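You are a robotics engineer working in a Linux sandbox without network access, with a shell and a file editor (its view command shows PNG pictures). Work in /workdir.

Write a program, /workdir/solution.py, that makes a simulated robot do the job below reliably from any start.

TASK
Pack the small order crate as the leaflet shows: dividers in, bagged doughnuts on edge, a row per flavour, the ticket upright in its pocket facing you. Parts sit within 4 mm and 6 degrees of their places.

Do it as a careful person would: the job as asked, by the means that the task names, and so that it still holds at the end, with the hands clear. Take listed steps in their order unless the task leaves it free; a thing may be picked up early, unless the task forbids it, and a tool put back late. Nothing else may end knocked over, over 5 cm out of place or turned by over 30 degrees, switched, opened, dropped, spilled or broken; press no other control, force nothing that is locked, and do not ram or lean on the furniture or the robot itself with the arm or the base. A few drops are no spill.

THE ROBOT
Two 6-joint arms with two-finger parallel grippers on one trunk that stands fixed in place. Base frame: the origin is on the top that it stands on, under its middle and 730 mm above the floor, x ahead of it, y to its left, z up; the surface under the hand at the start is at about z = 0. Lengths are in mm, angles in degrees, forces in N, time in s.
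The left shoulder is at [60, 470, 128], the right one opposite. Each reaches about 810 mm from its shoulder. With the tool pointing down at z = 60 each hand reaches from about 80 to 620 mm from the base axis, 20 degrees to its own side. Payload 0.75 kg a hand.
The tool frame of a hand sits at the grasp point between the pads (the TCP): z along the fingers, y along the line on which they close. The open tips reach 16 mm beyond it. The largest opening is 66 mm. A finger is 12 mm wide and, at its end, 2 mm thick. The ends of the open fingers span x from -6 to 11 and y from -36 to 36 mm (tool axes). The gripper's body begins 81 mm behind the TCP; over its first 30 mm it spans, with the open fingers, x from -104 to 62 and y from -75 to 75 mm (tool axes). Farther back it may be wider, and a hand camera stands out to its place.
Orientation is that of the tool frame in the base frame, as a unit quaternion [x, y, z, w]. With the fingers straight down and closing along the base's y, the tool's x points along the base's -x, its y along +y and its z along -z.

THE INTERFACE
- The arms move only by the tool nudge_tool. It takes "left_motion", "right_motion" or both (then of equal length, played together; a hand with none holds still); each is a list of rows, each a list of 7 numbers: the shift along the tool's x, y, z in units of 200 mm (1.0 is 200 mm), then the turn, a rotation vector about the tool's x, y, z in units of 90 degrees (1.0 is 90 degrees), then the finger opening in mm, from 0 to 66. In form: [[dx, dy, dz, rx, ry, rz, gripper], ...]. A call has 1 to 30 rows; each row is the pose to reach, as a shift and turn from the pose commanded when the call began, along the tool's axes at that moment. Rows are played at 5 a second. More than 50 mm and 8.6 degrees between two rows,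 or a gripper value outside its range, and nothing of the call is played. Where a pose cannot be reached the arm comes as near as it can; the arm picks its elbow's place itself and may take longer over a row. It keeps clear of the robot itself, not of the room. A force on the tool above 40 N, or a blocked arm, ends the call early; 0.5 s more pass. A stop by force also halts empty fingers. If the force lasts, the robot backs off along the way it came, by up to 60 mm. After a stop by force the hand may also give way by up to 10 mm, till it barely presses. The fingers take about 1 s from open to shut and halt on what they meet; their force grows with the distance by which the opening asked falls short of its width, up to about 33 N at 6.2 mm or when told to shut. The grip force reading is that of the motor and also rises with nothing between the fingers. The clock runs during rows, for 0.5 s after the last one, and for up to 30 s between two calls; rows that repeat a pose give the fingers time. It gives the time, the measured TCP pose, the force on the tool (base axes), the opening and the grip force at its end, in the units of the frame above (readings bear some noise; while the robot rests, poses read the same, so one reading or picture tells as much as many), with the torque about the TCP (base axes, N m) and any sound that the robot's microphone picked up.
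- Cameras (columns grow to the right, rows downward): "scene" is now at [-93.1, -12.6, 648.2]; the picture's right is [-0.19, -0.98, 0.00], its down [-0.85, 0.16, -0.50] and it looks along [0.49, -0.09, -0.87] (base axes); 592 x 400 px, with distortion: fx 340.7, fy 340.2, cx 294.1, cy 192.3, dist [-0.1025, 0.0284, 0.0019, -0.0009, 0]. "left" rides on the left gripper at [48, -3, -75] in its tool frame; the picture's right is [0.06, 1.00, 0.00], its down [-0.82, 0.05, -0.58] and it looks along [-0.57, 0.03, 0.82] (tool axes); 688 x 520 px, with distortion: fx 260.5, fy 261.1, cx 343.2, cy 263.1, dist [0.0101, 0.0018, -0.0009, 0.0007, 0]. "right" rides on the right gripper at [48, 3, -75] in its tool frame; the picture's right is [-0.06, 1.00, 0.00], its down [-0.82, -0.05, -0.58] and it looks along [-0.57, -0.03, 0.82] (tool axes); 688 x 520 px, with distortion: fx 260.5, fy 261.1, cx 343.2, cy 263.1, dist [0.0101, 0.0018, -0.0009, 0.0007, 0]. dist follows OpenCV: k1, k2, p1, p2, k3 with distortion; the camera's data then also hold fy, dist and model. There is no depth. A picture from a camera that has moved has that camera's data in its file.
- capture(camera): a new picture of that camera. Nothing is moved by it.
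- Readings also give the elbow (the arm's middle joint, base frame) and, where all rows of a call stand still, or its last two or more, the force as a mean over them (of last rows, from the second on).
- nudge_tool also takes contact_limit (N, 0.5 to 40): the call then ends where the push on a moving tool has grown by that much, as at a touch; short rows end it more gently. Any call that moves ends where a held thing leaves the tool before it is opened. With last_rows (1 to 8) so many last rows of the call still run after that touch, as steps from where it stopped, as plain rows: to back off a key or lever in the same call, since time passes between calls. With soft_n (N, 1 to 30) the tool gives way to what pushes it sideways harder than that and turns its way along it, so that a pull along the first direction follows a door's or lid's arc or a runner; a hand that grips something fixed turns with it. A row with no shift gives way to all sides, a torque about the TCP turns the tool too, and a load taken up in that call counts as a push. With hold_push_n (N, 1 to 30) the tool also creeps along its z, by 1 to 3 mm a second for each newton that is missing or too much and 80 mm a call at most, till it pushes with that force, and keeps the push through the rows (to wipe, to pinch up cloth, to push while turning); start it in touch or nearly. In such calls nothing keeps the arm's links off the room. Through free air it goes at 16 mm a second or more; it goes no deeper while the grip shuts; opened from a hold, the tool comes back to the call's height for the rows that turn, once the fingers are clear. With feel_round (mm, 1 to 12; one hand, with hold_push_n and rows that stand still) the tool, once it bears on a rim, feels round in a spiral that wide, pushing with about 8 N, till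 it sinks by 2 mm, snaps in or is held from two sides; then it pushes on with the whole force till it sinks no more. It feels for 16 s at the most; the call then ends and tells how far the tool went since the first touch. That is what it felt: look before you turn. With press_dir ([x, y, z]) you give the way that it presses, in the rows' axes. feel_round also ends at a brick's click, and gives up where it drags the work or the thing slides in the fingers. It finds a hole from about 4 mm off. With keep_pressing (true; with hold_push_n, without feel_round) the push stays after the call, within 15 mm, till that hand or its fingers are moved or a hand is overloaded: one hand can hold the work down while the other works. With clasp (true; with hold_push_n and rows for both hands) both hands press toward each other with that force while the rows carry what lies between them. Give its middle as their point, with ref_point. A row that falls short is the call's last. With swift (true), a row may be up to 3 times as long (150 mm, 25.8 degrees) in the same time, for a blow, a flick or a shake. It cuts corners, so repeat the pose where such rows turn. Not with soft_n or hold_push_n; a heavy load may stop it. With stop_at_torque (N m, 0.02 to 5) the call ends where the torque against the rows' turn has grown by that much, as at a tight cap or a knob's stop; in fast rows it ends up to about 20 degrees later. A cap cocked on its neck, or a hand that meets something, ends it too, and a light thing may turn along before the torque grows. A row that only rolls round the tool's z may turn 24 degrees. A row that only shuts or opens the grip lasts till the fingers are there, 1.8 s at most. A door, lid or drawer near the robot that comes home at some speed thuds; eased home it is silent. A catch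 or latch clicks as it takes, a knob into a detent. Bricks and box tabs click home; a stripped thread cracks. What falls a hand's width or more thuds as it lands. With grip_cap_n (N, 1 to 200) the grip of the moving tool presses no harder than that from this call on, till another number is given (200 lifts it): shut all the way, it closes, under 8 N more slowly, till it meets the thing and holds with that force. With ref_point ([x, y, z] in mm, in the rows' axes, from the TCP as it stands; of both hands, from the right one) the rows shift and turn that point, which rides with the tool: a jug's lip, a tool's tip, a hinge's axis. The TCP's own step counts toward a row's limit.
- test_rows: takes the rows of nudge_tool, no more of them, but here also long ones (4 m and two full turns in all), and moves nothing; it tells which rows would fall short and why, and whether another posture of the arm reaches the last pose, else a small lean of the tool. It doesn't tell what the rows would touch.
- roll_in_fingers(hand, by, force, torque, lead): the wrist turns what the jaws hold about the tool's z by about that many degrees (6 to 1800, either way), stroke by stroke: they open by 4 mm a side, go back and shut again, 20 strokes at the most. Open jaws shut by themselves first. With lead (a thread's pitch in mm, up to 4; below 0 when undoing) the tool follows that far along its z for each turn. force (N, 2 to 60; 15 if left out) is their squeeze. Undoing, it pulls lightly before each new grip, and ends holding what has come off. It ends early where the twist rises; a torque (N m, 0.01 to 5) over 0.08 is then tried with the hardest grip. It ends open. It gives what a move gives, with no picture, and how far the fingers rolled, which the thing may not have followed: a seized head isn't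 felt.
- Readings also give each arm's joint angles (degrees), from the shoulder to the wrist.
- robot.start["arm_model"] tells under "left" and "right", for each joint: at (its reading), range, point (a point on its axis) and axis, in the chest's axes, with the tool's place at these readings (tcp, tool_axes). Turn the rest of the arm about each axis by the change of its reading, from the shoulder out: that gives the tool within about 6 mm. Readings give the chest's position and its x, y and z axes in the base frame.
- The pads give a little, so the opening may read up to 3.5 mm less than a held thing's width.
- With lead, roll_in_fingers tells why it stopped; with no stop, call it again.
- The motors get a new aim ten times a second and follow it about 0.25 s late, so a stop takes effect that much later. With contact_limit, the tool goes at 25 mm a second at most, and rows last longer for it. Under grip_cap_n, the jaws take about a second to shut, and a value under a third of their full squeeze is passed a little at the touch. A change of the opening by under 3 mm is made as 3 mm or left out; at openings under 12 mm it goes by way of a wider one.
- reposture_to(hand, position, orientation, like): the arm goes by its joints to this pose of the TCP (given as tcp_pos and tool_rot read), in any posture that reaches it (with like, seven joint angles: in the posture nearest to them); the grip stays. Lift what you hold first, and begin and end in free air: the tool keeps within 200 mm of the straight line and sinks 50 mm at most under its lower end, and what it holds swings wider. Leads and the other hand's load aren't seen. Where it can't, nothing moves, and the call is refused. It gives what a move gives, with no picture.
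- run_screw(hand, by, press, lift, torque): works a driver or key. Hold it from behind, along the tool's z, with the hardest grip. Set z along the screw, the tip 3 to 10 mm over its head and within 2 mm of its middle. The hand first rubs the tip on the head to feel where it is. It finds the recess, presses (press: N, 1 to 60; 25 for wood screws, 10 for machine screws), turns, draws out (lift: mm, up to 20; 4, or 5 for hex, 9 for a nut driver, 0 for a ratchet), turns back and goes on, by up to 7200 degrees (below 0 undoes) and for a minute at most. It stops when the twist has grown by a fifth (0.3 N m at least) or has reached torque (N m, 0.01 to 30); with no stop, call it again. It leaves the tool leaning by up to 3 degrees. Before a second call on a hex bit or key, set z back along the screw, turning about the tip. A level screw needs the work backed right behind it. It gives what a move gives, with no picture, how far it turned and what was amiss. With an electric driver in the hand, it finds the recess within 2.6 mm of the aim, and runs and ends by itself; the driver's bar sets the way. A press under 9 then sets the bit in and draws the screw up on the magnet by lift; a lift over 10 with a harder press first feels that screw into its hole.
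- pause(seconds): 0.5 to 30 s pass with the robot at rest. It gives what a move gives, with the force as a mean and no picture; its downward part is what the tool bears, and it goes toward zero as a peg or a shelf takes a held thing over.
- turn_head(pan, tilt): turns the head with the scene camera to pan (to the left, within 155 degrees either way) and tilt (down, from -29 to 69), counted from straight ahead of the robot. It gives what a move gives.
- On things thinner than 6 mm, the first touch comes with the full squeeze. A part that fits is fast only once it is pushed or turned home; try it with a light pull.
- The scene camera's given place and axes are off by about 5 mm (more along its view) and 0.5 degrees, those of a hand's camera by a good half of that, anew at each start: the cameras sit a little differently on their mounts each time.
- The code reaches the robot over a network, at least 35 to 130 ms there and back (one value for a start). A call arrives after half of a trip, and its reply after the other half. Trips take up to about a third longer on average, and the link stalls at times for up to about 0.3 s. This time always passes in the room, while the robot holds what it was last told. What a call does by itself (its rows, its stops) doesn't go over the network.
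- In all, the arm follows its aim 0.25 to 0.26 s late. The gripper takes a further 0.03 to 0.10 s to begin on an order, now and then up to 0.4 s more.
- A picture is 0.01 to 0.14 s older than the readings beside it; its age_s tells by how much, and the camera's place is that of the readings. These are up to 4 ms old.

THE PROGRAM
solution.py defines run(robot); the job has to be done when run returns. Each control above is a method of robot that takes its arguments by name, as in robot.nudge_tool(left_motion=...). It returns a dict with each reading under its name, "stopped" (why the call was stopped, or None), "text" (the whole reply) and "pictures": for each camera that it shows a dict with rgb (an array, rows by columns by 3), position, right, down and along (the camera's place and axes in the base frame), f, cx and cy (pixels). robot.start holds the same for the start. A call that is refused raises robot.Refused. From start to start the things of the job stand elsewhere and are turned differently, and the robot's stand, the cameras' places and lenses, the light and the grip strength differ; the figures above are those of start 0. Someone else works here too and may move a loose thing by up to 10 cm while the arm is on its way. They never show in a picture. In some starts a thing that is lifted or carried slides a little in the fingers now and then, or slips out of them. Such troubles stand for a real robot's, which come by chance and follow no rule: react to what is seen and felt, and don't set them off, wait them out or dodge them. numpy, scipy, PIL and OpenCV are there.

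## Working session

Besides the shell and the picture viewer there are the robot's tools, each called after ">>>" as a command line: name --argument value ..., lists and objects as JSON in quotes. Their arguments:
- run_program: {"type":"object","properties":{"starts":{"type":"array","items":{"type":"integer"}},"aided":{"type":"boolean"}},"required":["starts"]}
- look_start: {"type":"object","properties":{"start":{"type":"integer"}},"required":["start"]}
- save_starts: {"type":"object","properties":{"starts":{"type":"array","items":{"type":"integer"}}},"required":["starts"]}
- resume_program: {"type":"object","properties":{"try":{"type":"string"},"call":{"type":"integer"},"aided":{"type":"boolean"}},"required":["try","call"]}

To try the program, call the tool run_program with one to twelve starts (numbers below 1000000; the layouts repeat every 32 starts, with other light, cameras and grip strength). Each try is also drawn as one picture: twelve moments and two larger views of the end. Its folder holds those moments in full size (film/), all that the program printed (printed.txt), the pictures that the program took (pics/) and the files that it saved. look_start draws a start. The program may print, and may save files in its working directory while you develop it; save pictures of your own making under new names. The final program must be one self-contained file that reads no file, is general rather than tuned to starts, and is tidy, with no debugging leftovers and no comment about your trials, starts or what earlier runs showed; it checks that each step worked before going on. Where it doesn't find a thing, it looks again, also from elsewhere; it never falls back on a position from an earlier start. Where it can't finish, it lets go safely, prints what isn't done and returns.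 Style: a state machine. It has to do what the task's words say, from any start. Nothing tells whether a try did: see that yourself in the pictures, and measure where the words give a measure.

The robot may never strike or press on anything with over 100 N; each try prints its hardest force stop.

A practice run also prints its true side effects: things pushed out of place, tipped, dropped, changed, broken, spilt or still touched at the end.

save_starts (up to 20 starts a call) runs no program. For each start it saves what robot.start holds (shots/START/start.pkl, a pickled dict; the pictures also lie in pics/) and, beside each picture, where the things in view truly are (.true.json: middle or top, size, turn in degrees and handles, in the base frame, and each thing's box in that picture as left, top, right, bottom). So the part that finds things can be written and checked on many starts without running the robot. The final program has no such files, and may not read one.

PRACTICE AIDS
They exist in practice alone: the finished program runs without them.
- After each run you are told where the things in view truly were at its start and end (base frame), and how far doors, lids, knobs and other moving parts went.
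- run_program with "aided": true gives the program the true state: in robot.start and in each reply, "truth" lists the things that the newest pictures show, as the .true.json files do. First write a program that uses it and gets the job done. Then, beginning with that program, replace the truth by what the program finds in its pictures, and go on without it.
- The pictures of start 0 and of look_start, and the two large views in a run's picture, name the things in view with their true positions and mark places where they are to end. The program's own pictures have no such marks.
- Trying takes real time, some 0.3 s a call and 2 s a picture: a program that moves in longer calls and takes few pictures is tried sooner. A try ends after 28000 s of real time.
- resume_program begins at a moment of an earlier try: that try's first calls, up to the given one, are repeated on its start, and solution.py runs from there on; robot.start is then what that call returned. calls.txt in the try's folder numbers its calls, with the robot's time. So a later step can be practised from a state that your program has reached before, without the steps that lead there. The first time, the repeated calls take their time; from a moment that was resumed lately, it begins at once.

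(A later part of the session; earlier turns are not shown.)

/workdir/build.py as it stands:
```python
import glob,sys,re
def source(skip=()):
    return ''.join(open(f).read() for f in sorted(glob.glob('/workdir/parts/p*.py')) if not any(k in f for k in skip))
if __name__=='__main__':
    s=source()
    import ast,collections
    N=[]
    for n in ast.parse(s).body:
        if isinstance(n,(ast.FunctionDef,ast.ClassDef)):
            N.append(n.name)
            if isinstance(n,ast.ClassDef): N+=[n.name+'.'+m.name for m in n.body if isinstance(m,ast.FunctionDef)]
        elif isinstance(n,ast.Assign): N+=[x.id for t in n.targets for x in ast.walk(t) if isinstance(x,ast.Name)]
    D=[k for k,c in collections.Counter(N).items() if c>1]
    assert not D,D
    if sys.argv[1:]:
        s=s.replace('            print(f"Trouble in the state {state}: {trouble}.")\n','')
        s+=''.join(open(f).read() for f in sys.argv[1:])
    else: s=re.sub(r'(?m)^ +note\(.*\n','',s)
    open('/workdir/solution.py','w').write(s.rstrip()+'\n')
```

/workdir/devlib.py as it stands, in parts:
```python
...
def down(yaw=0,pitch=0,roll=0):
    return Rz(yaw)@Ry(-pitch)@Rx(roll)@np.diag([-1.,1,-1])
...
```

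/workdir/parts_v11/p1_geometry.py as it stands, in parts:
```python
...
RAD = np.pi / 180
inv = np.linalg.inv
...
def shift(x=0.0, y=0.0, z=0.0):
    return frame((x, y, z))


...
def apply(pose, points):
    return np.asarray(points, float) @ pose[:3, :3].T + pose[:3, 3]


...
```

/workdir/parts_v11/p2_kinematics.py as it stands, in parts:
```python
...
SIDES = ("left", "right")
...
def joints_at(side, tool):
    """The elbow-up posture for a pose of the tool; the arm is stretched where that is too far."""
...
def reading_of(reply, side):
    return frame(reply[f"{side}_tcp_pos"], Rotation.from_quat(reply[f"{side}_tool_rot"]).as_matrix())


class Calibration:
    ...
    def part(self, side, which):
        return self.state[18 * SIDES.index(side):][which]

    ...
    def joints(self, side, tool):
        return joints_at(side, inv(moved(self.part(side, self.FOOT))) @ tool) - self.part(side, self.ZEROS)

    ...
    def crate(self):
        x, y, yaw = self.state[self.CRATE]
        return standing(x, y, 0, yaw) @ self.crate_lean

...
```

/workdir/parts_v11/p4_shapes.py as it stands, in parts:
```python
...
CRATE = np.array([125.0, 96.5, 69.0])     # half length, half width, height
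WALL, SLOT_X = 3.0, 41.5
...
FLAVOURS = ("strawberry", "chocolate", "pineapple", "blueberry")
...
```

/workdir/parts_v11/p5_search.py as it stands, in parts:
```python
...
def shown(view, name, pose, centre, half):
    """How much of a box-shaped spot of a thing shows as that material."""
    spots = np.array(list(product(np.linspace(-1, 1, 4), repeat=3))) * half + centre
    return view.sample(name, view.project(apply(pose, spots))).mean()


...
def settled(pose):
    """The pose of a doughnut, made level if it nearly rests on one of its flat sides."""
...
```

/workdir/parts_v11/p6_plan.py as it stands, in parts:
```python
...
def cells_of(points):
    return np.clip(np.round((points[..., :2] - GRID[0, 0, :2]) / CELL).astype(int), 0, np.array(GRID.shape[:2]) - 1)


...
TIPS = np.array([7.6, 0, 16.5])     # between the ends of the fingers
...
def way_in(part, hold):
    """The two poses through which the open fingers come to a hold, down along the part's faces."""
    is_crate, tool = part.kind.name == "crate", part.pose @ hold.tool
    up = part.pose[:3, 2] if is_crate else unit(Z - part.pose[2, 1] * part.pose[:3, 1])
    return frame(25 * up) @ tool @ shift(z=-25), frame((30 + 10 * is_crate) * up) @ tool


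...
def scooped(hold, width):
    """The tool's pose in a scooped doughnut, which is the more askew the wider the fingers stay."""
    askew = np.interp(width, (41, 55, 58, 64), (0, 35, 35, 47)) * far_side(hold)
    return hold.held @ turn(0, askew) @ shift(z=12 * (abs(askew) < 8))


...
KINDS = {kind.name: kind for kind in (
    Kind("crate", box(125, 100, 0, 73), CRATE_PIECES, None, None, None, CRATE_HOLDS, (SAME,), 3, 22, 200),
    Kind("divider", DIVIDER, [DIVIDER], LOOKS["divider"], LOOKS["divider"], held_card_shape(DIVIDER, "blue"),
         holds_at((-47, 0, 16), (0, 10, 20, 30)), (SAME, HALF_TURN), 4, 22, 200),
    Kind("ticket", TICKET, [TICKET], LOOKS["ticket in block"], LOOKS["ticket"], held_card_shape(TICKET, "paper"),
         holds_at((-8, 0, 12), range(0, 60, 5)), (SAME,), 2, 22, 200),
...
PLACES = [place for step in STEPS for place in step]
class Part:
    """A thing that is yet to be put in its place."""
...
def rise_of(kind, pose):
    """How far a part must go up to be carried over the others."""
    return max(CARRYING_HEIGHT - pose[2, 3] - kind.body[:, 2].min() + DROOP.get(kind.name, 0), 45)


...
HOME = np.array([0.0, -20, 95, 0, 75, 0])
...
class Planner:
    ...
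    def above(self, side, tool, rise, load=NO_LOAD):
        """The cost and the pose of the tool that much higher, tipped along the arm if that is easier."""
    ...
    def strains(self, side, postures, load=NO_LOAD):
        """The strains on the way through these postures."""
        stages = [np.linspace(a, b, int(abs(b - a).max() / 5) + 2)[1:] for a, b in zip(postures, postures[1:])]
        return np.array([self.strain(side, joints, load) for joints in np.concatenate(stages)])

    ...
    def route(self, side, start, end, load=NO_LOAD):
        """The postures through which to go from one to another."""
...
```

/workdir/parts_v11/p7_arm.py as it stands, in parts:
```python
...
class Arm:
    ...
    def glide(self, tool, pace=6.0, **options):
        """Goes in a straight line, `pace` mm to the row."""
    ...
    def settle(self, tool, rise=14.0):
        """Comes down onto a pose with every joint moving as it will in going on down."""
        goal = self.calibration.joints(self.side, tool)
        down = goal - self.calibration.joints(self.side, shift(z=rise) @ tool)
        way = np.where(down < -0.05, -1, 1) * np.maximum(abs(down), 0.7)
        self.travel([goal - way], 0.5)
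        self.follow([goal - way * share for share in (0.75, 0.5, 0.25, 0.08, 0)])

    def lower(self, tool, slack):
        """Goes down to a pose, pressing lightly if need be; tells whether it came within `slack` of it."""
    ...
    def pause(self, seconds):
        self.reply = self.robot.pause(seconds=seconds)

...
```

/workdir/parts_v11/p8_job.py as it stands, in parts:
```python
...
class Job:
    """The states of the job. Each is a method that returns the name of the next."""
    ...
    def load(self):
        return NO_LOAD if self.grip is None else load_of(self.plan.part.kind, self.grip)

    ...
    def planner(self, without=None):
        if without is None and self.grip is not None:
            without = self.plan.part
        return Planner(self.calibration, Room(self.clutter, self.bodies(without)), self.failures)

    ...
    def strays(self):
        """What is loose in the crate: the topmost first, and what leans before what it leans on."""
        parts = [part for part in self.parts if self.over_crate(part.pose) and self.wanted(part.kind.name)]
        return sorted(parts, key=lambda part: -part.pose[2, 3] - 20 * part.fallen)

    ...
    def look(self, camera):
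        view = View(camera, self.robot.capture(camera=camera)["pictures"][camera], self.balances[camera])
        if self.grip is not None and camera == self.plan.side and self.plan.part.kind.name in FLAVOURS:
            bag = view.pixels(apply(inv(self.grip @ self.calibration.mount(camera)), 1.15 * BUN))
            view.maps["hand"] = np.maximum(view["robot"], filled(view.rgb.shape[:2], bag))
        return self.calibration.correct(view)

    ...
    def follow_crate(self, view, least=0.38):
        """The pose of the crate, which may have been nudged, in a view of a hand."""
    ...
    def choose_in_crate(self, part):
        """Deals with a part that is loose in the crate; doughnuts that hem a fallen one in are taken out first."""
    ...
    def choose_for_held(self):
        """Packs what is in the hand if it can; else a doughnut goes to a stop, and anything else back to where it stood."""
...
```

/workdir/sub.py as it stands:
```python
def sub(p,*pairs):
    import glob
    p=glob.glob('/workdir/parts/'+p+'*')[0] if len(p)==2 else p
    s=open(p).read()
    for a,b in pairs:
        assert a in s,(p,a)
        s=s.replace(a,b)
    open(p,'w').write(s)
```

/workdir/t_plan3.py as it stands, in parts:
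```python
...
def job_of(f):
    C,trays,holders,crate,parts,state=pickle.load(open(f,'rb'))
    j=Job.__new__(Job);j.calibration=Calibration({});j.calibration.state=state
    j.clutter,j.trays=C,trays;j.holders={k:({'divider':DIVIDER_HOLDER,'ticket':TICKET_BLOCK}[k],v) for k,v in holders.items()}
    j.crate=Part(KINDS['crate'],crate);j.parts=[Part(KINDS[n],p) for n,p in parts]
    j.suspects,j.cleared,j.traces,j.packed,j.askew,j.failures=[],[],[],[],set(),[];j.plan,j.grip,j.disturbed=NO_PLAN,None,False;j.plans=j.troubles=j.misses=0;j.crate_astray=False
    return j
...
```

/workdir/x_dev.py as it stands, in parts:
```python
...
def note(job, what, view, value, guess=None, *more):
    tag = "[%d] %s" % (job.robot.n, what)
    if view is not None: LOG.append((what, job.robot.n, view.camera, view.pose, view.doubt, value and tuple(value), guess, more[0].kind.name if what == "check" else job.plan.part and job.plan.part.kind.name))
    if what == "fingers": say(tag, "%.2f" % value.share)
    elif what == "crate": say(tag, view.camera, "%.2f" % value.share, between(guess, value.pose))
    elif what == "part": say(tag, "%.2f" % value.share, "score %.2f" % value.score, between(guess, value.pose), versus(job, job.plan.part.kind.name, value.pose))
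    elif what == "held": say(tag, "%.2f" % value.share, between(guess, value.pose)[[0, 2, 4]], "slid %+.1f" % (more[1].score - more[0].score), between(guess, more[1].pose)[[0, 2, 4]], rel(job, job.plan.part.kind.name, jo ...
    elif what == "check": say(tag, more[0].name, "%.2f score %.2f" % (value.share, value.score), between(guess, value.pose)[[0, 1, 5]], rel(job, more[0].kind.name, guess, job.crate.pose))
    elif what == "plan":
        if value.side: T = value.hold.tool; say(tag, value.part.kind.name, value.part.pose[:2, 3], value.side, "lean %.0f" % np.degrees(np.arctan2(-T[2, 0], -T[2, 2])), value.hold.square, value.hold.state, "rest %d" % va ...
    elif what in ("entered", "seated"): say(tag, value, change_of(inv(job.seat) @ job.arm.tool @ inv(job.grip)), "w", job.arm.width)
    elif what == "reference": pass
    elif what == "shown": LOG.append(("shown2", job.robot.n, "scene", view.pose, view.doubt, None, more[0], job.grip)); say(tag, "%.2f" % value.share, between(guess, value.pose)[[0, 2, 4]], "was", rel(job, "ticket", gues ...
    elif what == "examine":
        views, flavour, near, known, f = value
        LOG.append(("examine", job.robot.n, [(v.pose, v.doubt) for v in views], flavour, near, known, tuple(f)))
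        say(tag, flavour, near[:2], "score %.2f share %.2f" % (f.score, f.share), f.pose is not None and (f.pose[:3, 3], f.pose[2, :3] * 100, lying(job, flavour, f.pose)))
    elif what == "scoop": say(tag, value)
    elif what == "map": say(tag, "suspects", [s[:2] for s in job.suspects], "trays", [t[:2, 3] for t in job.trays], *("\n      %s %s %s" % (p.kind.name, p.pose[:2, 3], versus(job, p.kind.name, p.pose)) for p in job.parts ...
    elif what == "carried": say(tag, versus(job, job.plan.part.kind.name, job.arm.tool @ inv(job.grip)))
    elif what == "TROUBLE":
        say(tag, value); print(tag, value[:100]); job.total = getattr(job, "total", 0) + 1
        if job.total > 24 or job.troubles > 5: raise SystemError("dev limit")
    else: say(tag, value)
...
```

View /workdir/pics/a.png

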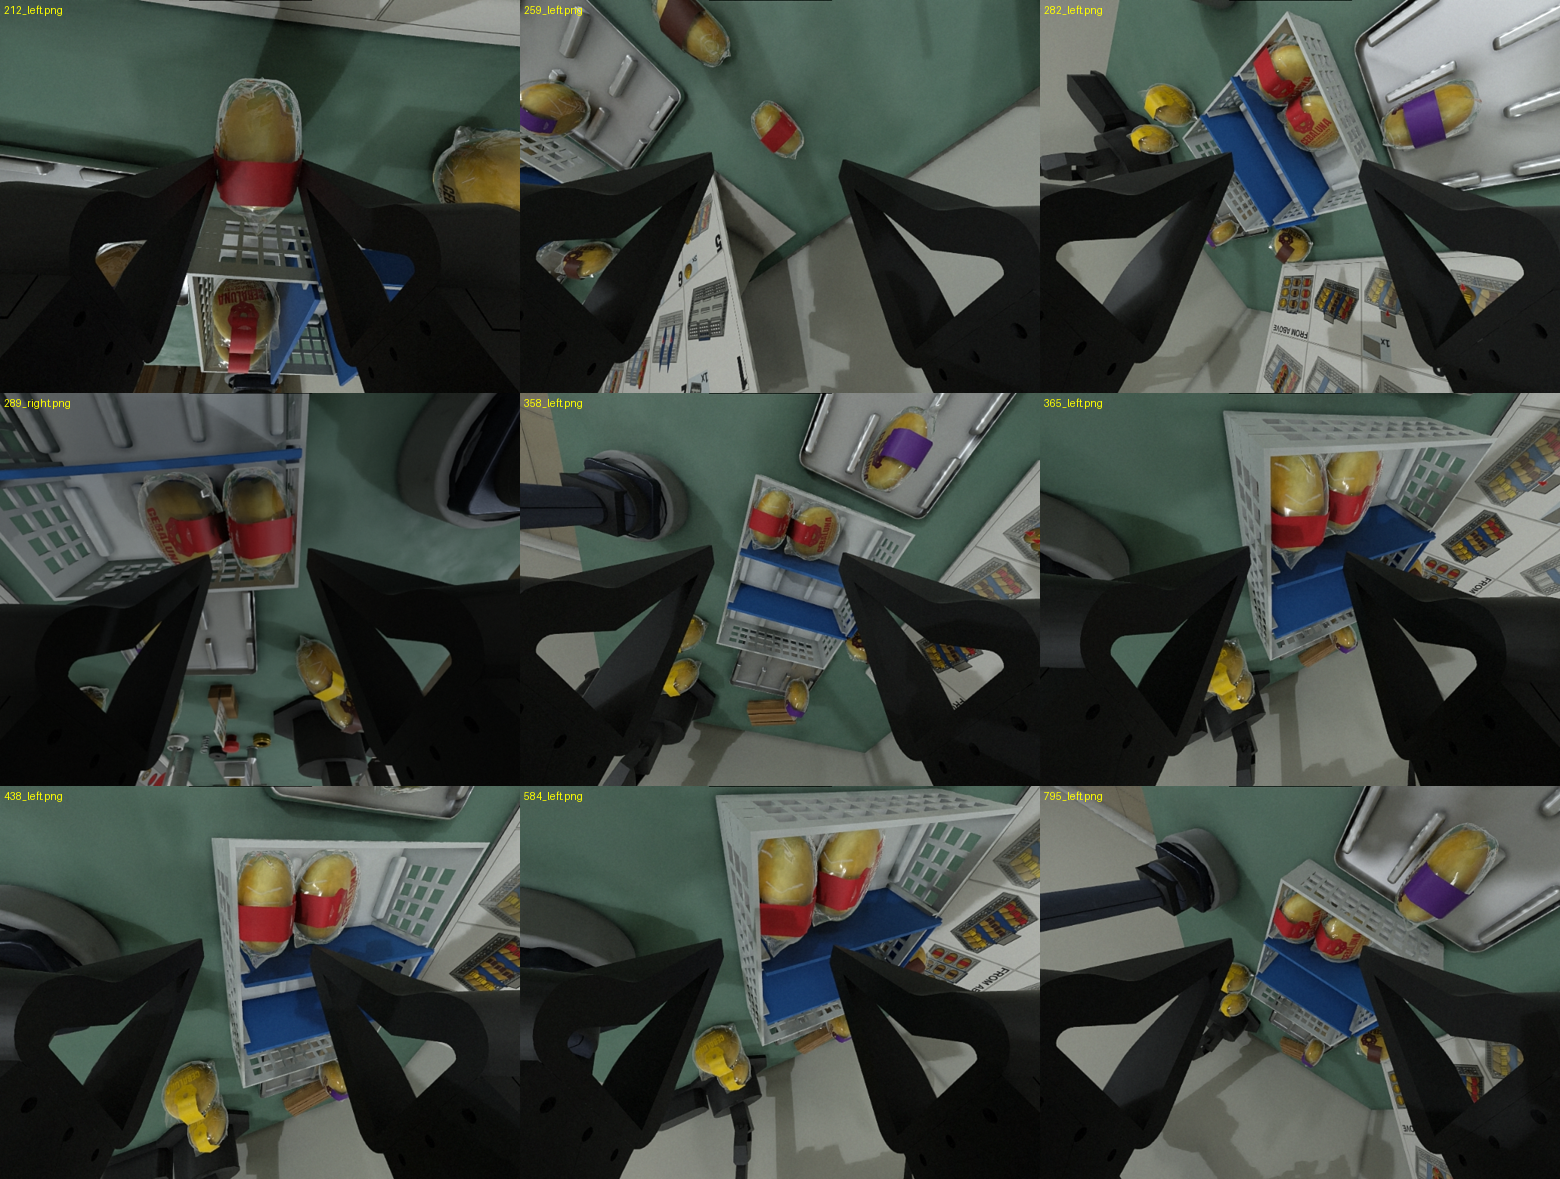

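```bash
cd /workdir && export OMP_NUM_THREADS=1 OPENBLAS_NUM_THREADS=1; sed -n '/    def strays/,/    def holding/p;/    def unpack/,/    def look(/p;/    def verify/,/    def look_around/p;/    def check/,/    def recover/p' parts/p8_job.py; sed -n '/^def settled/,/^def /p' parts/p*.py; cat > x_resume.py <<'EOF'
# ---- resume with the first places packed; ends when the strawberry row is done
_init, _choose = Job.__init__, Job.choose
def init(self, robot):
    _init(self, robot); self.packed, self.disturbed = PLACES[:4], True
def choose(self):
    if all(p in self.packed for p in PLACES[:5]) and not self.disturbed or getattr(self, "total", 0) >= LIMIT: return "report"
    if self.strays() and self.grip is None:
        pickle.dump((self.clutter, self.trays, {k: v[1] for k, v in self.holders.items()}, self.crate.pose, [(p.kind.name, p.pose) for p in self.parts], self.calibration.state), open("world%d.pkl" % self.robot.n, "wb"))
    return _choose(self)
Job.__init__, Job.choose, LIMIT = init, choose, 3
EOF
python build.py x_dev.py x_resume.py
```

```text
    def strays(self):
        """What is loose in the crate: the topmost first, and what leans before what it leans on."""
        parts = [part for part in self.parts if self.over_crate(part.pose) and self.wanted(part.kind.name)]
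        return sorted(parts, key=lambda part: -part.pose[2, 3] - 20 * part.fallen)

    def free_places(self, part):
        """The empty places for a part; a doughnut keeps away from where another is loose."""
        others = [other for other in self.strays() if other is not part and part.kind.name in FLAVOURS]
        return [place for place in places_of(part.kind) if place not in self.packed
                and all(gap(other.pose, self.crate.pose @ place.pose) > 45 + 70 * other.fallen for other in others)]

    def holding(self):
    def unpack(self, place, pose):
        self.packed.remove(place)
        self.parts.append(Part(place.kind, pose))

    # ------------------------------------------------------------------ seeing

    def look(self, camera):
    def verify(self, views, places):
        """Counts a part as loose again if it does not sit in its place, going by the view that shows it best."""
        crates, empty = [self.follow_crate(view) for view in views], []
        for place in places:
            seats = [crate @ place.pose for crate in crates]
            fits = [recognise(view, place.kind.packed_look, seat, on_table(3, 4), 3) for view, seat in zip(views, seats)]
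            best = np.argmax([found.score for found in fits])
            miss, raised = inv(seats[best]) @ fits[best].pose, None
            if len(views) > 1:
                sights = [(view, inv(view.pose) @ seat) for view, seat in zip(views, seats)]
                raised = on_rim(sights) if place.kind.name == "divider" else None
                miss = misfit(sights, place.kind, miss) if raised is None else raised
                note(self, "misfit", None, change_of(miss))
            note(self, "check", views[best], fits[best], seats[best], place)
            if fits[best].score < 0.08 and raised is None:
                empty.append(place)
            elif not off_seat(place.kind, change_of(miss)):
                self.askew.discard(place)
            elif self.seatings[place] < MOST_SEATINGS:
                self.unpack(place, seats[best] @ miss)
            else:
                self.askew.add(place)
        if empty:
            self.packed = [place for place in self.packed if place not in empty]
            self.traces, self.cleared, self.disturbed = [(self.crate.pose @ place.pose)[:3, 3] for place in empty], [], True
            raise Trouble(f"{empty[0].name} is not in its place")

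    def look_around(self, thoroughly):
    def check(self):
        """Looks at what has just been packed; at a divider also from one side, to see that it is level."""
        side, place = self.plan.side, self.plan.place
        views = [self.look(side)]
        if place.kind.name == "divider":
            views.append(self.view_of(side, (self.crate.pose @ place.pose)[:3, 3], 190, 0, 10, 0))
        self.verify(views, [place])
        self.troubles = 0
        return "choose"

    def inspect(self):
        """Looks over all that is packed: at the end, and when something may have hit it."""
        side = self.nearest_first()[0]
        self.arms[side].opening, self.disturbed = 66, False
        self.verify([self.view_crate(side, tilt, roll) for tilt, roll in ((10, 35), (-10, -35))], self.packed[:])
        return "choose" if self.open_places() else "finish"

    def recover(self):
def settled(pose):
    """The pose of a doughnut, made level if it nearly rests on one of its flat sides."""
    lie = max(STABLE_LIES, key=lambda lie: lie[2, :3] @ pose[2, :3])
    if lie[2, :3] @ pose[2, :3] < np.cos(13 * RAD):
        return pose
    lowest = -apply(lie, DOUGHNUT)[:, 2].min()
    return levelled(pose, shift(z=max(pose[2, 3], lowest)) @ lie)


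def find_dividers(view, count):
```

>>> resume_program --try "069_start401" --call 231 --aided true

```text
start 401: the program ran to its end; ended at 517 s after 0 calls; force stops 0; side effects: none; picture: runs/070_start401/film.png
truly, at the start (base frame, mm): small order crate middle [209.0, -47.0, 37.0], turned 176.0 degrees; sealed strawberry doughnut middle [216.0, 145.0, 40.0], turned -92.0 degrees; sealed strawberry doughnut middle [402.0, 416.0, 36.0], turned -53.0 degrees; sealed strawberry doughnut middle [402.0, 42.0, 36.0], turned -176.0 degrees; sealed chocolate doughnut middle [49.0, 328.0, 36.0], turned -31.0 degrees; sealed chocolate doughnut middle [356.0, 335.0, 36.0], turned 3.0 degrees; sealed chocolate doughnut middle [396.0, -115.0, 36.0], turned -147.0 degrees; sealed pineapple doughnut middle [97.0, 230.0, 36.0], turned 135.0 degrees; sealed pineapple doughnut middle [75.0, -200.0, 36.0], turned -170.0 degrees; sealed pineapple doughnut middle [80.0, -327.0, 36.0], turned -146.0 degrees; crate divider middle [309.0, -416.0, 46.0], turned -65.0 degrees; crate divider middle [326.0, -452.0, 46.0], turned -65.0 degrees; order ticket middle [251.0, 363.0, 39.0], turned -88.0 degrees; sealed blueberry doughnut middle [273.0, 142.0, 40.0], turned -92.0 degrees; divider holder middle [317.0, -434.0, 13.0], turned -65.0 degrees; sealed blueberry doughnut middle [335.0, -309.0, 40.0], turned -90.0 degrees
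truly, at the end (base frame, mm): small order crate middle [239.0, -48.0, 37.0], turned -90.0 degrees; sealed strawberry doughnut middle [169.0, 35.0, 42.0], turned 91.0 degrees; sealed strawberry doughnut middle [227.0, 36.0, 34.0], turned 91.0 degrees; sealed strawberry doughnut middle [488.0, 325.0, 36.0], turned 180.0 degrees; sealed chocolate doughnut middle [356.0, 335.0, 36.0], turned 3.0 degrees; sealed chocolate doughnut middle [396.0, -115.0, 36.0], turned -147.0 degrees; sealed pineapple doughnut middle [97.0, 230.0, 36.0], turned 135.0 degrees; sealed pineapple doughnut middle [75.0, -200.0, 36.0], turned -170.0 degrees; sealed pineapple doughnut middle [80.0, -327.0, 36.0], turned -146.0 degrees; crate divider middle [236.0, -89.0, 42.0], turned -90.0 degrees; crate divider middle [235.0, -6.0, 42.0], turned -90.0 degrees; order ticket middle [251.0, 363.0, 39.0], turned -88.0 degrees; divider holder middle [317.0, -434.0, 13.0], turned -65.0 degrees; piston holder middle [398.0, 550.0, 11.0], turned -90.0 degrees; sealed blueberry doughnut middle [335.0, -309.0, 40.0], turned -90.0 degrees; ticket holder middle [251.0, 363.0, 12.0], turned -88.0 degrees
bot), "start"
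                 ~~~^^^^^^^
  File "solution.py", line 2477, in init
    _init(self, robot); self.packed, self.disturbed = PLACES[:4], True
    ~~~~~^^^^^^^^^^^^^
  File "solution.py", line 1639, in __init__
    first = {side: View(side, robot.start["pictures"][side], self.balances[side]) for side in SIDES}
                              ~~~~~~~~~~~~~~~~~~~~~~~^^^^^^
KeyError: 'left'

1.0/0 1.0/0 9.9/15 10.1/57 65.7/57 227.6/57 174.0/57 123.3/57 124.4/80 174.7/80 228.2/80 421.3/2
cpu 0
```

```bash
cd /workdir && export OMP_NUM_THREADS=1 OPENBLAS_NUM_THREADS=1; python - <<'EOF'
s=open('x_resume.py').read()
s=s.replace("    _init(self, robot);","    robot.start = dict(robot.pause(seconds=0.5), pictures={c: robot.capture(camera=c)['pictures'][c] for c in SIDES})\n    _init(self, robot);")
open('x_resume.py','w').write(s)
EOF
python build.py x_dev.py x_resume.py
```

```text
(no output)
```

>>> resume_program --try "069_start401" --call 231 --aided true

```text
start 401: the program ran to its end; ended at 986 s after 178 calls; force stops 0; side effects: none; picture: runs/071_start401/film.png
truly, at the start (base frame, mm): small order crate middle [209.0, -47.0, 37.0], turned 176.0 degrees; sealed strawberry doughnut middle [216.0, 145.0, 40.0], turned -92.0 degrees; sealed strawberry doughnut middle [402.0, 416.0, 36.0], turned -53.0 degrees; sealed strawberry doughnut middle [402.0, 42.0, 36.0], turned -176.0 degrees; sealed chocolate doughnut middle [49.0, 328.0, 36.0], turned -31.0 degrees; sealed chocolate doughnut middle [356.0, 335.0, 36.0], turned 3.0 degrees; sealed chocolate doughnut middle [396.0, -115.0, 36.0], turned -147.0 degrees; sealed pineapple doughnut middle [97.0, 230.0, 36.0], turned 135.0 degrees; sealed pineapple doughnut middle [75.0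, -200.0, 36.0], turned -170.0 degrees; sealed pineapple doughnut middle [80.0, -327.0, 36.0], turned -146.0 degrees; crate divider middle [309.0, -416.0, 46.0], turned -65.0 degrees; crate divider middle [326.0, -452.0, 46.0], turned -65.0 degrees; order ticket middle [251.0, 363.0, 39.0], turned -88.0 degrees; sealed blueberry doughnut middle [273.0, 142.0, 40.0], turned -92.0 degrees; divider holder middle [317.0, -434.0, 13.0], turned -65.0 degrees; sealed blueberry doughnut middle [335.0, -309.0, 40.0], turned -90.0 degrees
truly, at the end (base frame, mm): small order crate middle [241.0, -52.0, 37.0], turned -91.0 degrees; sealed strawberry doughnut middle [173.0, 30.0, 43.0], turned 92.0 degrees; sealed strawberry doughnut middle [231.0, 30.0, 34.0], turned 91.0 degrees; sealed strawberry doughnut middle [488.0, 325.0, 36.0], turned 180.0 degrees; sealed chocolate doughnut middle [49.0, 328.0, 36.0], turned -31.0 degrees; sealed chocolate doughnut middle [356.0, 335.0, 36.0], turned 3.0 degrees; sealed chocolate doughnut middle [396.0, -115.0, 36.0], turned -147.0 degrees; sealed pineapple doughnut middle [97.0, 230.0, 36.0], turned 135.0 degrees; sealed pineapple doughnut middle [75.0, -200.0, 36.0], turned -170.0 degrees; sealed pineapple doughnut middle [80.0, -327.0, 36.0], turned -146.0 degrees; crate divider middle [237.0, -94.0, 42.0], turned -91.0 degrees; crate divider middle [239.0, -11.0, 42.0], turned -91.0 degrees; order ticket middle [251.0, 363.0, 39.0], turned -88.0 degrees; piston middle [398.0, 550.0, 62.0], turned -90.0 degrees; return spring middle [328.0, 550.0, 15.0], turned -90.0 degrees; piston holder middle [398.0, 550.0, 11.0], turned -90.0 degrees
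[32] TROUBLE inspect: the middle strawberry doughnut is not in its place
[98] TROUBLE set_down: the strawberry has left the fingers
[130] TROUBLE set_down: the strawberry has left the fingers
Not done: the near strawberry doughnut, the middle strawberry doughnut, the far strawberry doughnut, the near chocolate doughnut, the middle chocolate doughnut, the far chocolate doughnut, the near pineapple doughnut, the middle pineapple doughnut, the far pineapple doughnut, the ticket.
1.2/0 0.9/0 9.9/15 9.6/59 65.2/59 224.8/56 170.6/56 119.0/56 123.3/79 173.7/79 227.3/79 427.2/3
cpu 125
```

```bash
cd /workdir && d=$(ls -d runs/07*_start401 | tail -1); echo $d; ls $d; grep -E "plan|examine|TROUBLE|grasp|check|misfit|\] part" $d/notes.txt | cut -c1-230
```

```text
runs/071_start401
calls.txt
film
film.png
log.pkl
notes.txt
pics
printed.txt
solution.py
world108.pkl
world115.pkl
world39.pkl
world46.pkl
world58.pkl
world64.pkl
world76.pkl
world82.pkl
[32] misfit [ 0.5 -0.5 -0.1  0.1  0.  -0.4]
[32] check the left divider 0.58 score 0.58 [ 0.4 -0.7 -0.3] true-err [ 0.6 -0.3 -0.7  0. ] tilt 0
[32] misfit [ 0.9  0.3 -0.   0.1 -0.  -0.1]
[32] check the right divider 0.49 score 0.48 [ 0.9  0.6 -0.3] true-err [-0.9 -1.1 -0.6 -0.1] tilt 0
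[32] misfit [-1.6 -6.9  0.  -0.  -0.  -3.5]
[32] check the near strawberry doughnut 0.18 score 0.10 [-1.5 -1.3 -0.7] true-err [-0.   9.6 -2.7 -1. ] tilt 15
[32] misfit [ 1.2 -1.  -0.   0.   0.   1.8]
[32] check the middle strawberry doughnut 0.08 score 0.02 [ 0.1 -0.9 -0. ] true-err [ 1.8  8.2  5.4 -1.1] tilt 57
[32] TROUBLE inspect: the middle strawberry doughnut is not in its place
[46] examine strawberry [223.1  19.1] score 0.39 share 0.54 (array([223.1,  34.2,  33.8]), array([-4.9, 82.3, 56.6]), 'TRUE [227.  36.  34.] tilt 57 yaw 91.0')
[46] plan strawberry [223.1  34.2] left lean -70 False drag rest 1 cost 9.8 [263.1  34.2] true-err [ 1.7 -3.9 -0.2 -1.7] tilt 57
[48] part 0.59 score 0.43 [-1.3 -0.3  0.3 -0.2  3.3  2.3] true-err [ 0.4 -4.3 -0.2  2. ] tilt 57
[64] examine strawberry [263.1  34.2] score 0.40 share 0.59 (array([228.1,  35.2,  34.4]), array([-4.7, 82.2, 56.8]), 'TRUE [231.  36.  33.] tilt 59 yaw 90.0')
[64] plan strawberry [228.1  35.2] left lean 90 False drag rest 1 cost 13.0 [238.1  17.9] true-err [ 0.8 -2.9  1.4 -0.1] tilt 59
[66] part 0.39 score 0.29 [-1.6 -0.4  0.4 -0.2  4.   2.8] true-err [-0.8 -3.5  1.4  4.4] tilt 59
[82] examine strawberry [238.1  17.9] score 0.36 share 0.52 (array([228.3,  30.8,  34.1]), array([-4.8, 80.1, 59.6]), 'TRUE [231.  31.  33.] tilt 59 yaw 89.0')
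[82] plan strawberry [168.3  35. ] right lean 0 True grasp rest 1 cost 0.6 [ 490. -340.] true-err [-2.9 -4.7 -2.6 -2. ] tilt 18
[86] part 0.39 score 0.36 [ 5.2 -0.8  0.  -0.  -0.   2.3] true-err [ 2.3 -5.7 -2.6  0.2] tilt 18
[89] part 0.39 score 0.33 [-0.2 -4.3 -0.  -0.  -0.   0.6] true-err [ 2.1 -9.9 -2.6  0.8] tilt 18
[94] grasp 46.9
[98] TROUBLE set_down: the strawberry has left the fingers
[115] examine strawberry [181.9  30.7] score 0.38 share 0.53 (array([169.8,  31.2,  43. ]), array([  2.4, -28.8,  95.7]), 'TRUE [173.  33.  42.] tilt 20 yaw 88.0')
[115] plan strawberry [169.8  31.2] right lean 0 False grasp rest 1 cost 39.8 [ 490. -340.] true-err [-1.9  3.1  1.   0.1] tilt 20
[119] part 0.42 score 0.39 [-0.6 -1.4 -0.4 -0.   0.1 -0.4] true-err [-2.5  1.7  1.  -0.3] tilt 20
[122] part 0.38 score 0.33 [ 0.1  1.3  0.4  0.  -0.1  0.2] true-err [-2.3  3.   1.  -0.1] tilt 20
[127] grasp 46.8
[130] TROUBLE set_down: the strawberry has left the fingers
```

```bash
cd /workdir && export OMP_NUM_THREADS=1 OPENBLAS_NUM_THREADS=1; grep -n "^WALL\|WALL,.*=" parts/*.py | head -3; sed -n '/    def over_crate/,/    def strays/p' parts/p8_job.py; sed -n '/^def levelled/,/^def /p' parts/p*.py; cat > /tmp/e.py <<'EOF'
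from sub import sub
sub('p5',('''def settled(pose):
    """The pose of a doughnut, made level if it nearly rests on one of its flat sides."""
''','''def settled(pose, within=13):
    """The pose of a doughnut, made level if it is `within` so many degrees of resting on one of its flat sides."""
'''),('np.cos(13 * RAD)','np.cos(within * RAD)'))
sub('p6',('''def far_side(hold):
''','''def wall_at(local):
    """The end of its lane, -1 or 1, on whose wall a doughnut with this pose in the crate's axes leans; else 0."""
    x, y, z = local[:3, 3]
    return np.sign(y) * (abs(x) < CRATE[0] and 61 < abs(y) < CRATE[1] and z < 50 and abs(local[1, 1]) > np.cos(LEANING * RAD))


def along_wall(tool, opening, end):
    """A tool in the crate's axes, shifted along the lane till the slanting back of a finger meets the rim at that end."""
    _, y, z = apply(tool, TIPS)
    finger = 2 + 0.42 * max(CRATE[2] - z, 0)
    return shift(y=end * (CRATE[1] - WALL - finger - opening / 2) - y) @ tool


def far_side(hold):
'''),('''SLACK = 3.0 ''','''LEANING = 32                        # up to this angle, a finger can right a doughnut that leans on a wall
SLACK = 3.0 '''))
sub('p8',('''        arm.settle(raised @ way_in(part, hold)[1])
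        if not arm.lower(part.pose @ hold.tool, 3):
            raise Trouble''','''        end = part.kind.name in FLAVOURS and wall_at(inv(self.crate.pose) @ part.pose)
        if end:
            reached = self.wedge_in(part.pose @ hold.tool, end)
        else:
            arm.settle(raised @ way_in(part, hold)[1])
            reached = arm.lower(part.pose @ hold.tool, 3)
        if not reached:
            raise Trouble'''),
('''    def view_of(self''','''    def wedge_in(self, tool, end):
        """Lowers a finger between a doughnut and the wall on which it leans, which rights it; tells whether it got down."""
        arm, crate = self.arm, self.follow_crate(self.look(self.plan.side))
        arm.opening = self.plan.part.kind.width + 3
        high, entered, low = (along_wall(shift(z=height) @ inv(crate) @ tool, arm.opening, end) for height in (32, 11, 0))
        for inset in (1.2, 2.7, -0.3):
            inward = crate @ shift(y=-end * inset)
            arm.settle(inward @ high)
            if arm.lower(inward @ entered, 2):
                note(self, "wedge", None, inset)
                return arm.lower(inward @ low, 7)
            arm.glide(inward @ high, free=False)
        return False

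    def view_of(self'''),
('''            self.parts.append(Part(KINDS[flavour], settled(fits[flavour].pose)))
''','''            pose = fits[flavour].pose
            self.parts.append(Part(KINDS[flavour], settled(pose, LEANING) if wall_at(inv(self.crate.pose) @ pose) else settled(pose)))
'''))
EOF
PYTHONPATH=. python /tmp/e.py && sed -i 's/choose, 3$/choose, 4/' x_resume.py && python build.py x_dev.py x_resume.py
```

```text
parts/p4_shapes.py:5:WALL, SLOT_X = 3.0, 41.5
    def over_crate(self, pose):
        return covers(box(125, 107, 0, 73), self.crate.pose, pose)

    def strays(self):
def levelled(pose, like):
    """A pose with the height and the tilt of another."""
    return standing(*pose[:2, 3], like[2, 3], yaw_of(pose @ inv(like))) @ frame(axes=like[:3, :3])


def tilt_of(direction):
```

>>> resume_program --try "069_start401" --call 231 --aided true

```text
start 401: the program ran to its end; ended at 1255 s after 275 calls; force stops 0; side effects: none; picture: runs/072_start401/film.png
truly, at the start (base frame, mm): small order crate middle [209.0, -47.0, 37.0], turned 176.0 degrees; sealed strawberry doughnut middle [216.0, 145.0, 40.0], turned -92.0 degrees; sealed strawberry doughnut middle [402.0, 416.0, 36.0], turned -53.0 degrees; sealed strawberry doughnut middle [402.0, 42.0, 36.0], turned -176.0 degrees; sealed chocolate doughnut middle [49.0, 328.0, 36.0], turned -31.0 degrees; sealed chocolate doughnut middle [356.0, 335.0, 36.0], turned 3.0 degrees; sealed chocolate doughnut middle [396.0, -115.0, 36.0], turned -147.0 degrees; sealed pineapple doughnut middle [97.0, 230.0, 36.0], turned 135.0 degrees; sealed pineapple doughnut middle [75.0, -200.0, 36.0], turned -170.0 degrees; sealed pineapple doughnut middle [80.0, -327.0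, 36.0], turned -146.0 degrees; crate divider middle [309.0, -416.0, 46.0], turned -65.0 degrees; crate divider middle [326.0, -452.0, 46.0], turned -65.0 degrees; order ticket middle [251.0, 363.0, 39.0], turned -88.0 degrees; sealed blueberry doughnut middle [273.0, 142.0, 40.0], turned -92.0 degrees; divider holder middle [317.0, -434.0, 13.0], turned -65.0 degrees; sealed blueberry doughnut middle [335.0, -309.0, 40.0], turned -90.0 degrees
truly, at the end (base frame, mm): small order crate middle [239.0, -50.0, 37.0], turned -89.0 degrees; sealed strawberry doughnut middle [496.0, -340.0, 36.0], turned 1.0 degrees; sealed strawberry doughnut middle [40.0, -142.0, 21.0], turned -176.0 degrees; sealed strawberry doughnut middle [488.0, 325.0, 36.0], turned 180.0 degrees; sealed chocolate doughnut middle [49.0, 328.0, 36.0], turned -31.0 degrees; sealed chocolate doughnut middle [356.0, 335.0, 36.0], turned 3.0 degrees; sealed chocolate doughnut middle [396.0, -115.0, 36.0], turned -147.0 degrees; sealed pineapple doughnut middle [97.0, 230.0, 36.0], turned 135.0 degrees; sealed pineapple doughnut middle [80.0, -239.0, 36.0], turned 100.0 degrees; sealed pineapple doughnut middle [80.0, -327.0, 36.0], turned -146.0 degrees; crate divider middle [236.0, -91.0, 42.0], turned -89.0 degrees; crate divider middle [235.0, -8.0, 42.0], turned -89.0 degrees; order ticket middle [251.0, 363.0, 39.0], turned -88.0 degrees; piston middle [389.0, 565.0, 62.0], turned -91.0 degrees; pump barrel middle [398.0, 630.0, 38.0], turned -90.0 degrees; piston holder middle [398.0, 550.0, 11.0], turned -90.0 degrees
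[32] TROUBLE inspect: the middle strawberry doughnut is not in its place
[88] TROUBLE scoop: the left arm was stopped (stopped: stopped in row 5 (left hand): the held thing left the tool
[127] TROUBLE set_down: the left arm was stopped (stopped: stopped in row 24 (left hand): the held thing left the 
[223] TROUBLE scoop: the right arm was stopped (stopped: stopped in row 6 (right hand): the held thing left the to
Not done: the near strawberry doughnut, the middle strawberry doughnut, the far strawberry doughnut, the near chocolate doughnut, the middle chocolate doughnut, the far chocolate doughnut, the near pineapple doughnut, the middle pineapple doughnut, the far pineapple doughnut, the ticket.
0.9/0 0.9/0 222.2/90 261.9/90 307.1/90 226.7/58 173.2/58 122.8/58 145.0/9 189.4/9 239.2/9 421.6/1
cpu 195
```

```bash
cd /workdir && d=$(ls -d runs/07*_start401 | tail -1); echo $d; grep -E "plan|examine|TROUBLE|grasp|wedge|scoop|reply" $d/notes.txt | cut -c1-190
```

```text
runs/072_start401
[32] TROUBLE inspect: the middle strawberry doughnut is not in its place
[46] examine strawberry [223.1  19. ] score 0.39 share 0.55 (array([223. ,  35.6,  34.1]), array([-4.6, 83.6, 54.7]), 'TRUE [227.  36.  34.] tilt 57 yaw 91.0')
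[46] plan strawberry [168.4  34.7] right lean 0 True grasp rest 1 cost 0.6 [ 490. -340.] true-err [ 0.3 -0.6 -2.5 -4.8] tilt 15
[57] wedge 1.2
[60] grasp 40.9
[71] plan strawberry [223.   35.6] left lean 0 False scoop rest 1 cost 5.0 [ 70. 110.] true-err [ 1.4 -3.   2.1  2. ] tilt 68
[83] scoop 51.3
[85] scoop 40.8
  reply nudge_tool {'stopped in row 5 (left hand)': 'the held thing left the tool; the commanded pose is now the measured one'}
[88] TROUBLE scoop: the left arm was stopped (stopped: stopped in row 5 (left hand): the held thing left the tool; the commanded pose is now the measured one)
[108] examine strawberry [243.7  32.9] score 0.47 share 0.57 (array([250.7,  33.3,  32.9]), array([10.1, 90.6, 41.2]), 'TRUE [253.  33.  32.] tilt 62 yaw 86.0')
[108] plan strawberry [250.7  33.3] left lean 0 False scoop rest 1 cost 5.8 [ 70. 110.] true-err [0.1 2.4 0.9 3.4] tilt 62
  reply nudge_tool {'stopped in row 30 (left hand)': 'the held thing left the tool; the commanded pose is now the measured one'}
[119] scoop 56.6
[121] scoop 56.5
  reply nudge_tool {'heard': 'thud', 'stopped in row 24 (left hand)': 'the held thing left the tool; the commanded pose is now the measured one'}
[127] TROUBLE set_down: the left arm was stopped (stopped: stopped in row 24 (left hand): the held thing left the tool; the commanded pose is now the measured one)
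[188] examine strawberry [ 68.3 119.8] score 0.07 share 0.21 (array([ 20.4,  49.4, 114.5]), array([ -1.7,  74.9, -66.2]), 'TRUE [  90. -107.   21.] tilt 90 yaw 170.0')
[194] examine strawberry [250.7  32.6] score 0.08 share 0.24 (array([329.1, -60.4, 130.6]), array([  3.8,  71. , -70.3]), 'TRUE [  90. -107.   21.] tilt 90 yaw 170.0')
[203] examine strawberry [  89.3 -101.4] score 0.54 share 0.62 (array([  85.5, -109. ,   21.8]), array([-14.9,  98.9,  -0.4]), 'TRUE [  90. -107.   21.] tilt 90 yaw 170.0')
[207] plan strawberry [  85.5 -109. ] right lean 0 False scoop rest 1 cost 6.6 [  70. -100.] true-err [ 4.1  2.7  0.8 -8.4] tilt 90
[218] scoop 54.1
[220] scoop 52.6
  reply nudge_tool {'stopped in row 6 (right hand)': 'the held thing left the tool; the commanded pose is now the measured one'}
[223] TROUBLE scoop: the right arm was stopped (stopped: stopped in row 6 (right hand): the held thing left the tool; the commanded pose is now the measured one)
```

```bash
cd /workdir && export OMP_NUM_THREADS=1 OPENBLAS_NUM_THREADS=1; python - <<'EOF'
import pickle,_all,sys
sys.modules['__main__'].__dict__.update(_all.__dict__)
L=pickle.load(open('runs/072_start401/log.pkl','rb'));last=None;seen=0
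for l in L:
    if l[0]=='call':
        for t in l[4].get('truth') or []:
            if t['name']=='piston':
                c=(tuple(t['centre']),t['tilt'])
                if c!=last: print('last seen',seen,'now',l[1],l[2],c);last=c
                seen=l[1]
for l in L:
    if l[0]=='call' and 'left_tcp_pos' in l[4]:
        p=l[4]['left_tcp_pos']
        if abs(p[0]-398)<170 and abs(p[1]-550)<170 and p[2]<300 and l[2]=='nudge_tool': print(l[1],p,end='; ')
EOF
```

```text
last seen 0 now 1 pause ((398.0, 550.0, 62.0), 0)
last seen 125 now 126 nudge_tool ((389.0, 565.0, 62.0), 20)
126 [405.4, 393.5, 141.3]; 150 [362.2, 470.2, 285.7]; 152 [362.9, 469.7, 285.6]; 246 [364.8, 471.0, 283.0]; 248 [364.2, 471.2, 283.6]; 
```

```bash
cd /workdir && export OMP_NUM_THREADS=1 OPENBLAS_NUM_THREADS=1; ls runs/072_start401/*.pkl | tr '\n' ' '; cat > t_126.py <<'EOF'
from t_plan3 import *
L=pickle.load(open('runs/072_start401/log.pkl','rb'))
C={l[1]:l for l in L if l[0]=='call'}
for n in range(122,128): r=C[n][4];print(n,C[n][2],r.get('left_tcp_pos'),joints_at('left',reading_of(r,'left')).round(),r['left_grip_width'])
j=job_of('runs/072_start401/world108.pkl');j.packed=PLACES[:2]
part=j.strays()[0];p=j.choose_in_crate(part);j.plan=p;j.grip=scooped(p.hold,56.5);P=j.planner()
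j.choose_for_held();print(j.plan.goal[:3,3])
start=joints_at('left',reading_of(C[123][4],'left'))
end=j.calibration.joints('left',j.above(j.plan.goal@j.grip,rise_of(part.kind,j.plan.goal)))
R=P.route('left',start,end,j.load);print(np.array(R).round())
print('direct',P.strains('left',[start,end],j.load).round(1));print('route',P.strains('left',[start,*R],j.load).round(1))
H=P.room.heights;c=cells_of(np.array([398.,550]));print(H[c[0]-6:c[0]+12:2,c[1]-6:c[1]+12:2].astype(int))
print([t for t in C[1][4]['truth'] if 'piston' in t['name'] or 'barrel' in t['name']][:3])
EOF
python t_126.py | cut -c1-700
```

```text
runs/072_start401/log.pkl runs/072_start401/world108.pkl runs/072_start401/world39.pkl runs/072_start401/world46.pkl runs/072_start401/world71.pkl 122 nudge_tool [246.0, 38.2, 66.5] [ -65.   33.   73.   -4.   84. -153.] 56.5
123 nudge_tool [244.9, 39.6, 100.7] [ -65.   32.   69.   -4.   90. -153.] 56.5
124 nudge_tool [244.2, 39.0, 146.3] [ -65.   30.   62.   -4.   97. -154.] 56.5
125 nudge_tool [440.2, 347.9, 139.3] [-27.  16.  88.  19.  87.  23.] 56.5
126 nudge_tool [405.4, 393.5, 141.3] [-32.   6. 107.  36.  80. 150.] 56.4
127 nudge_tool [73.5, 116.3, 142.9] [-107.    6.  107.   36.   80.  151.] 48.3
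[ 70. 110.  36.]
[[   0.  -20.   95.    0.   75.    0.]
 [-107.    6.  107.   36.   81.  151.]]
direct [ 5.4  5.2  2.8  2.7  2.6  2.5  1.1  1.   1.   1.8  1.6  1.6  2.3  2.2  2.   2.5  2.3  2.6  2.3  2.2  2.   1.8  1.7  1.5  1.2  1.1  0.9  0.7  0.5  0.4  0.2  0.1  0.   0.   0.4  3.7 17.8 31.8 31.8
 31.8 31.8 17.8  6.3  7.8  6.3  7.   4.9  7.   7.   7.   7.   7.   7.   4.9  2.7  0.   0.   0.   0.   0.   0. ]
route [0.1 0.  0.  0.  0.  0.  0.  0.  0.  0.  0.  0.  0.  0.  0.  0.  0.  0.  0.  0.  0.  0.  0.  0.  0.  0.  0.  0.  0.  0.  0.  0.  0.  0.  0.  0.  0.  0.  0.  0.  0.  0.  0.  0.  0.  0.  0.  0.  0.
 0.  0.  0.  0.  0.  0.  0.  0.  0.  0.  0.  0.  0. ]
[[ 0  0  0 30  0  0  0  0  0]
 [ 0  0 60 50 40  0  0  0  0]
 [ 0 60 50 50 40 20  0  0  0]
 [ 0 50 50 40 30 20  0  0  0]
 [ 0  0 40 30 30 20  0  0  0]
 [ 0  0  0 20 20 20  0  0  0]
 [ 0  0  0  0  0  0  0  0  0]
 [ 0  0  0  0  0  0  0  0  0]
 [ 0  0  0  0  0  0  0  0  0]]
[{'name': 'piston', 'centre': [398.0, 550.0, 62.0], 'size': [26.0, 26.0, 115.0], 'yaw': -90.0, 'tilt': 0, 'foot_top_z': [4.0, 119.0]}, {'name': 'pump barrel', 'centre': [398.0, 630.0, 38.0], 'size': [38.0, 38.0, 75.0], 'yaw': -90.0, 'tilt': 0, 'foot_top_z': [0.0, 75.0]}]
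```

```bash
cd /workdir && export OMP_NUM_THREADS=1 OPENBLAS_NUM_THREADS=1; cat > /tmp/e.py <<'EOF'
from sub import sub
sub('p6',('[np.r_[0, joints[1:]]], [HOME]]','[lifted, np.r_[0, lifted[1:]]], [HOME]]'),
('"""The postures through which to go from one to another."""','"""The postures through which to go from one to another; detours run high, as thin things may not have shown."""'))
EOF
PYTHONPATH=. python /tmp/e.py && sed -i 's/choose, 4$/choose, 9/' x_resume.py && sed -i 's/job.troubles > 5/job.troubles > 10/' x_dev.py && python build.py x_dev.py x_resume.py
```

```text
(no output)
```

>>> resume_program --try "069_start401" --call 960 --aided true

```text
start 401: the program ran to its end; ended at 3817 s after 449 calls; force stops 0; side effects: none; picture: runs/073_start401/film.png
truly, at the start (base frame, mm): small order crate middle [209.0, -47.0, 37.0], turned 176.0 degrees; sealed strawberry doughnut middle [216.0, 145.0, 40.0], turned -92.0 degrees; sealed strawberry doughnut middle [402.0, 416.0, 36.0], turned -53.0 degrees; sealed strawberry doughnut middle [402.0, 42.0, 36.0], turned -176.0 degrees; sealed chocolate doughnut middle [49.0, 328.0, 36.0], turned -31.0 degrees; sealed chocolate doughnut middle [356.0, 335.0, 36.0], turned 3.0 degrees; sealed chocolate doughnut middle [396.0, -115.0, 36.0], turned -147.0 degrees; sealed pineapple doughnut middle [97.0, 230.0, 36.0], turned 135.0 degrees; sealed pineapple doughnut middle [75.0, -200.0, 36.0], turned -170.0 degrees; sealed pineapple doughnut middle [80.0, -327.0, 36.0], turned -146.0 degrees; crate divider middle [309.0, -416.0, 46.0], turned -65.0 degrees; crate divider middle [326.0, -452.0, 46.0], turned -65.0 degrees; order ticket middle [251.0, 363.0, 39.0], turned -88.0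 degrees; sealed blueberry doughnut middle [273.0, 142.0, 40.0], turned -92.0 degrees; divider holder middle [317.0, -434.0, 13.0], turned -65.0 degrees; sealed blueberry doughnut middle [335.0, -309.0, 40.0], turned -90.0 degrees
truly, at the end (base frame, mm): small order crate middle [259.0, -46.0, 37.0], turned -96.0 degrees; sealed strawberry doughnut middle [201.0, 39.0, 40.0], turned 84.0 degrees; sealed strawberry doughnut middle [258.0, 38.0, 38.0], turned 85.0 degrees; sealed strawberry doughnut middle [488.0, 325.0, 36.0], turned 180.0 degrees; sealed chocolate doughnut middle [49.0, 328.0, 36.0], turned -31.0 degrees; sealed chocolate doughnut middle [356.0, 335.0, 36.0], turned 3.0 degrees; sealed chocolate doughnut middle [396.0, -115.0, 36.0], turned -147.0 degrees; sealed pineapple doughnut middle [97.0, 230.0, 36.0], turned 135.0 degrees; sealed pineapple doughnut middle [75.0, -200.0, 36.0], turned -170.0 degrees; sealed pineapple doughnut middle [80.0, -327.0, 36.0], turned -146.0 degrees; crate divider middle [252.0, -87.0, 42.0], turned -96.0 degrees; crate divider middle [258.0, -5.0, 42.0], turned -96.0 degrees; order ticket middle [251.0, 363.0, 39.0], turned -88.0 degrees; piston middle [398.0, 550.0, 62.0], turned -90.0 degrees; pump barrel middle [398.0, 630.0, 38.0], turned -90.0 degrees; return spring middle [328.0, 550.0, 15.0], turned -90.0 degrees
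[31] TROUBLE inspect: the middle strawberry doughnut is not in its place
[52] TROUBLE grasp: the strawberry is not where it was
[86] TROUBLE grasp: the left arm was stopped (stopped: stopped in row 4 (left hand): the held thing left the tool
[163] TROUBLE set_down: the strawberry has left the fingers
[220] TROUBLE choose: no arm can make the next move
[265] TROUBLE choose: no arm can make the next move
[311] TROUBLE choose: no arm can make the next move
[357] TROUBLE choose: no arm can make the next move
[403] TROUBLE choose: no arm can make the next move
Not done: the near strawberry doughnut, the middle strawberry doughnut, the far strawberry doughnut, the near chocolate doughnut, the middle chocolate doughnut, the far chocolate doughnut, the near pineapple doughnut, the middle pineapple doughnut, the far pineapple doughnut, the ticket.
2.1/0 1.1/0 7.6/38 6.4/45 63.3/45 211.1/51 156.7/51 105.1/51 139.0/74 186.3/74 237.9/74 433.3/8
cpu 412
```

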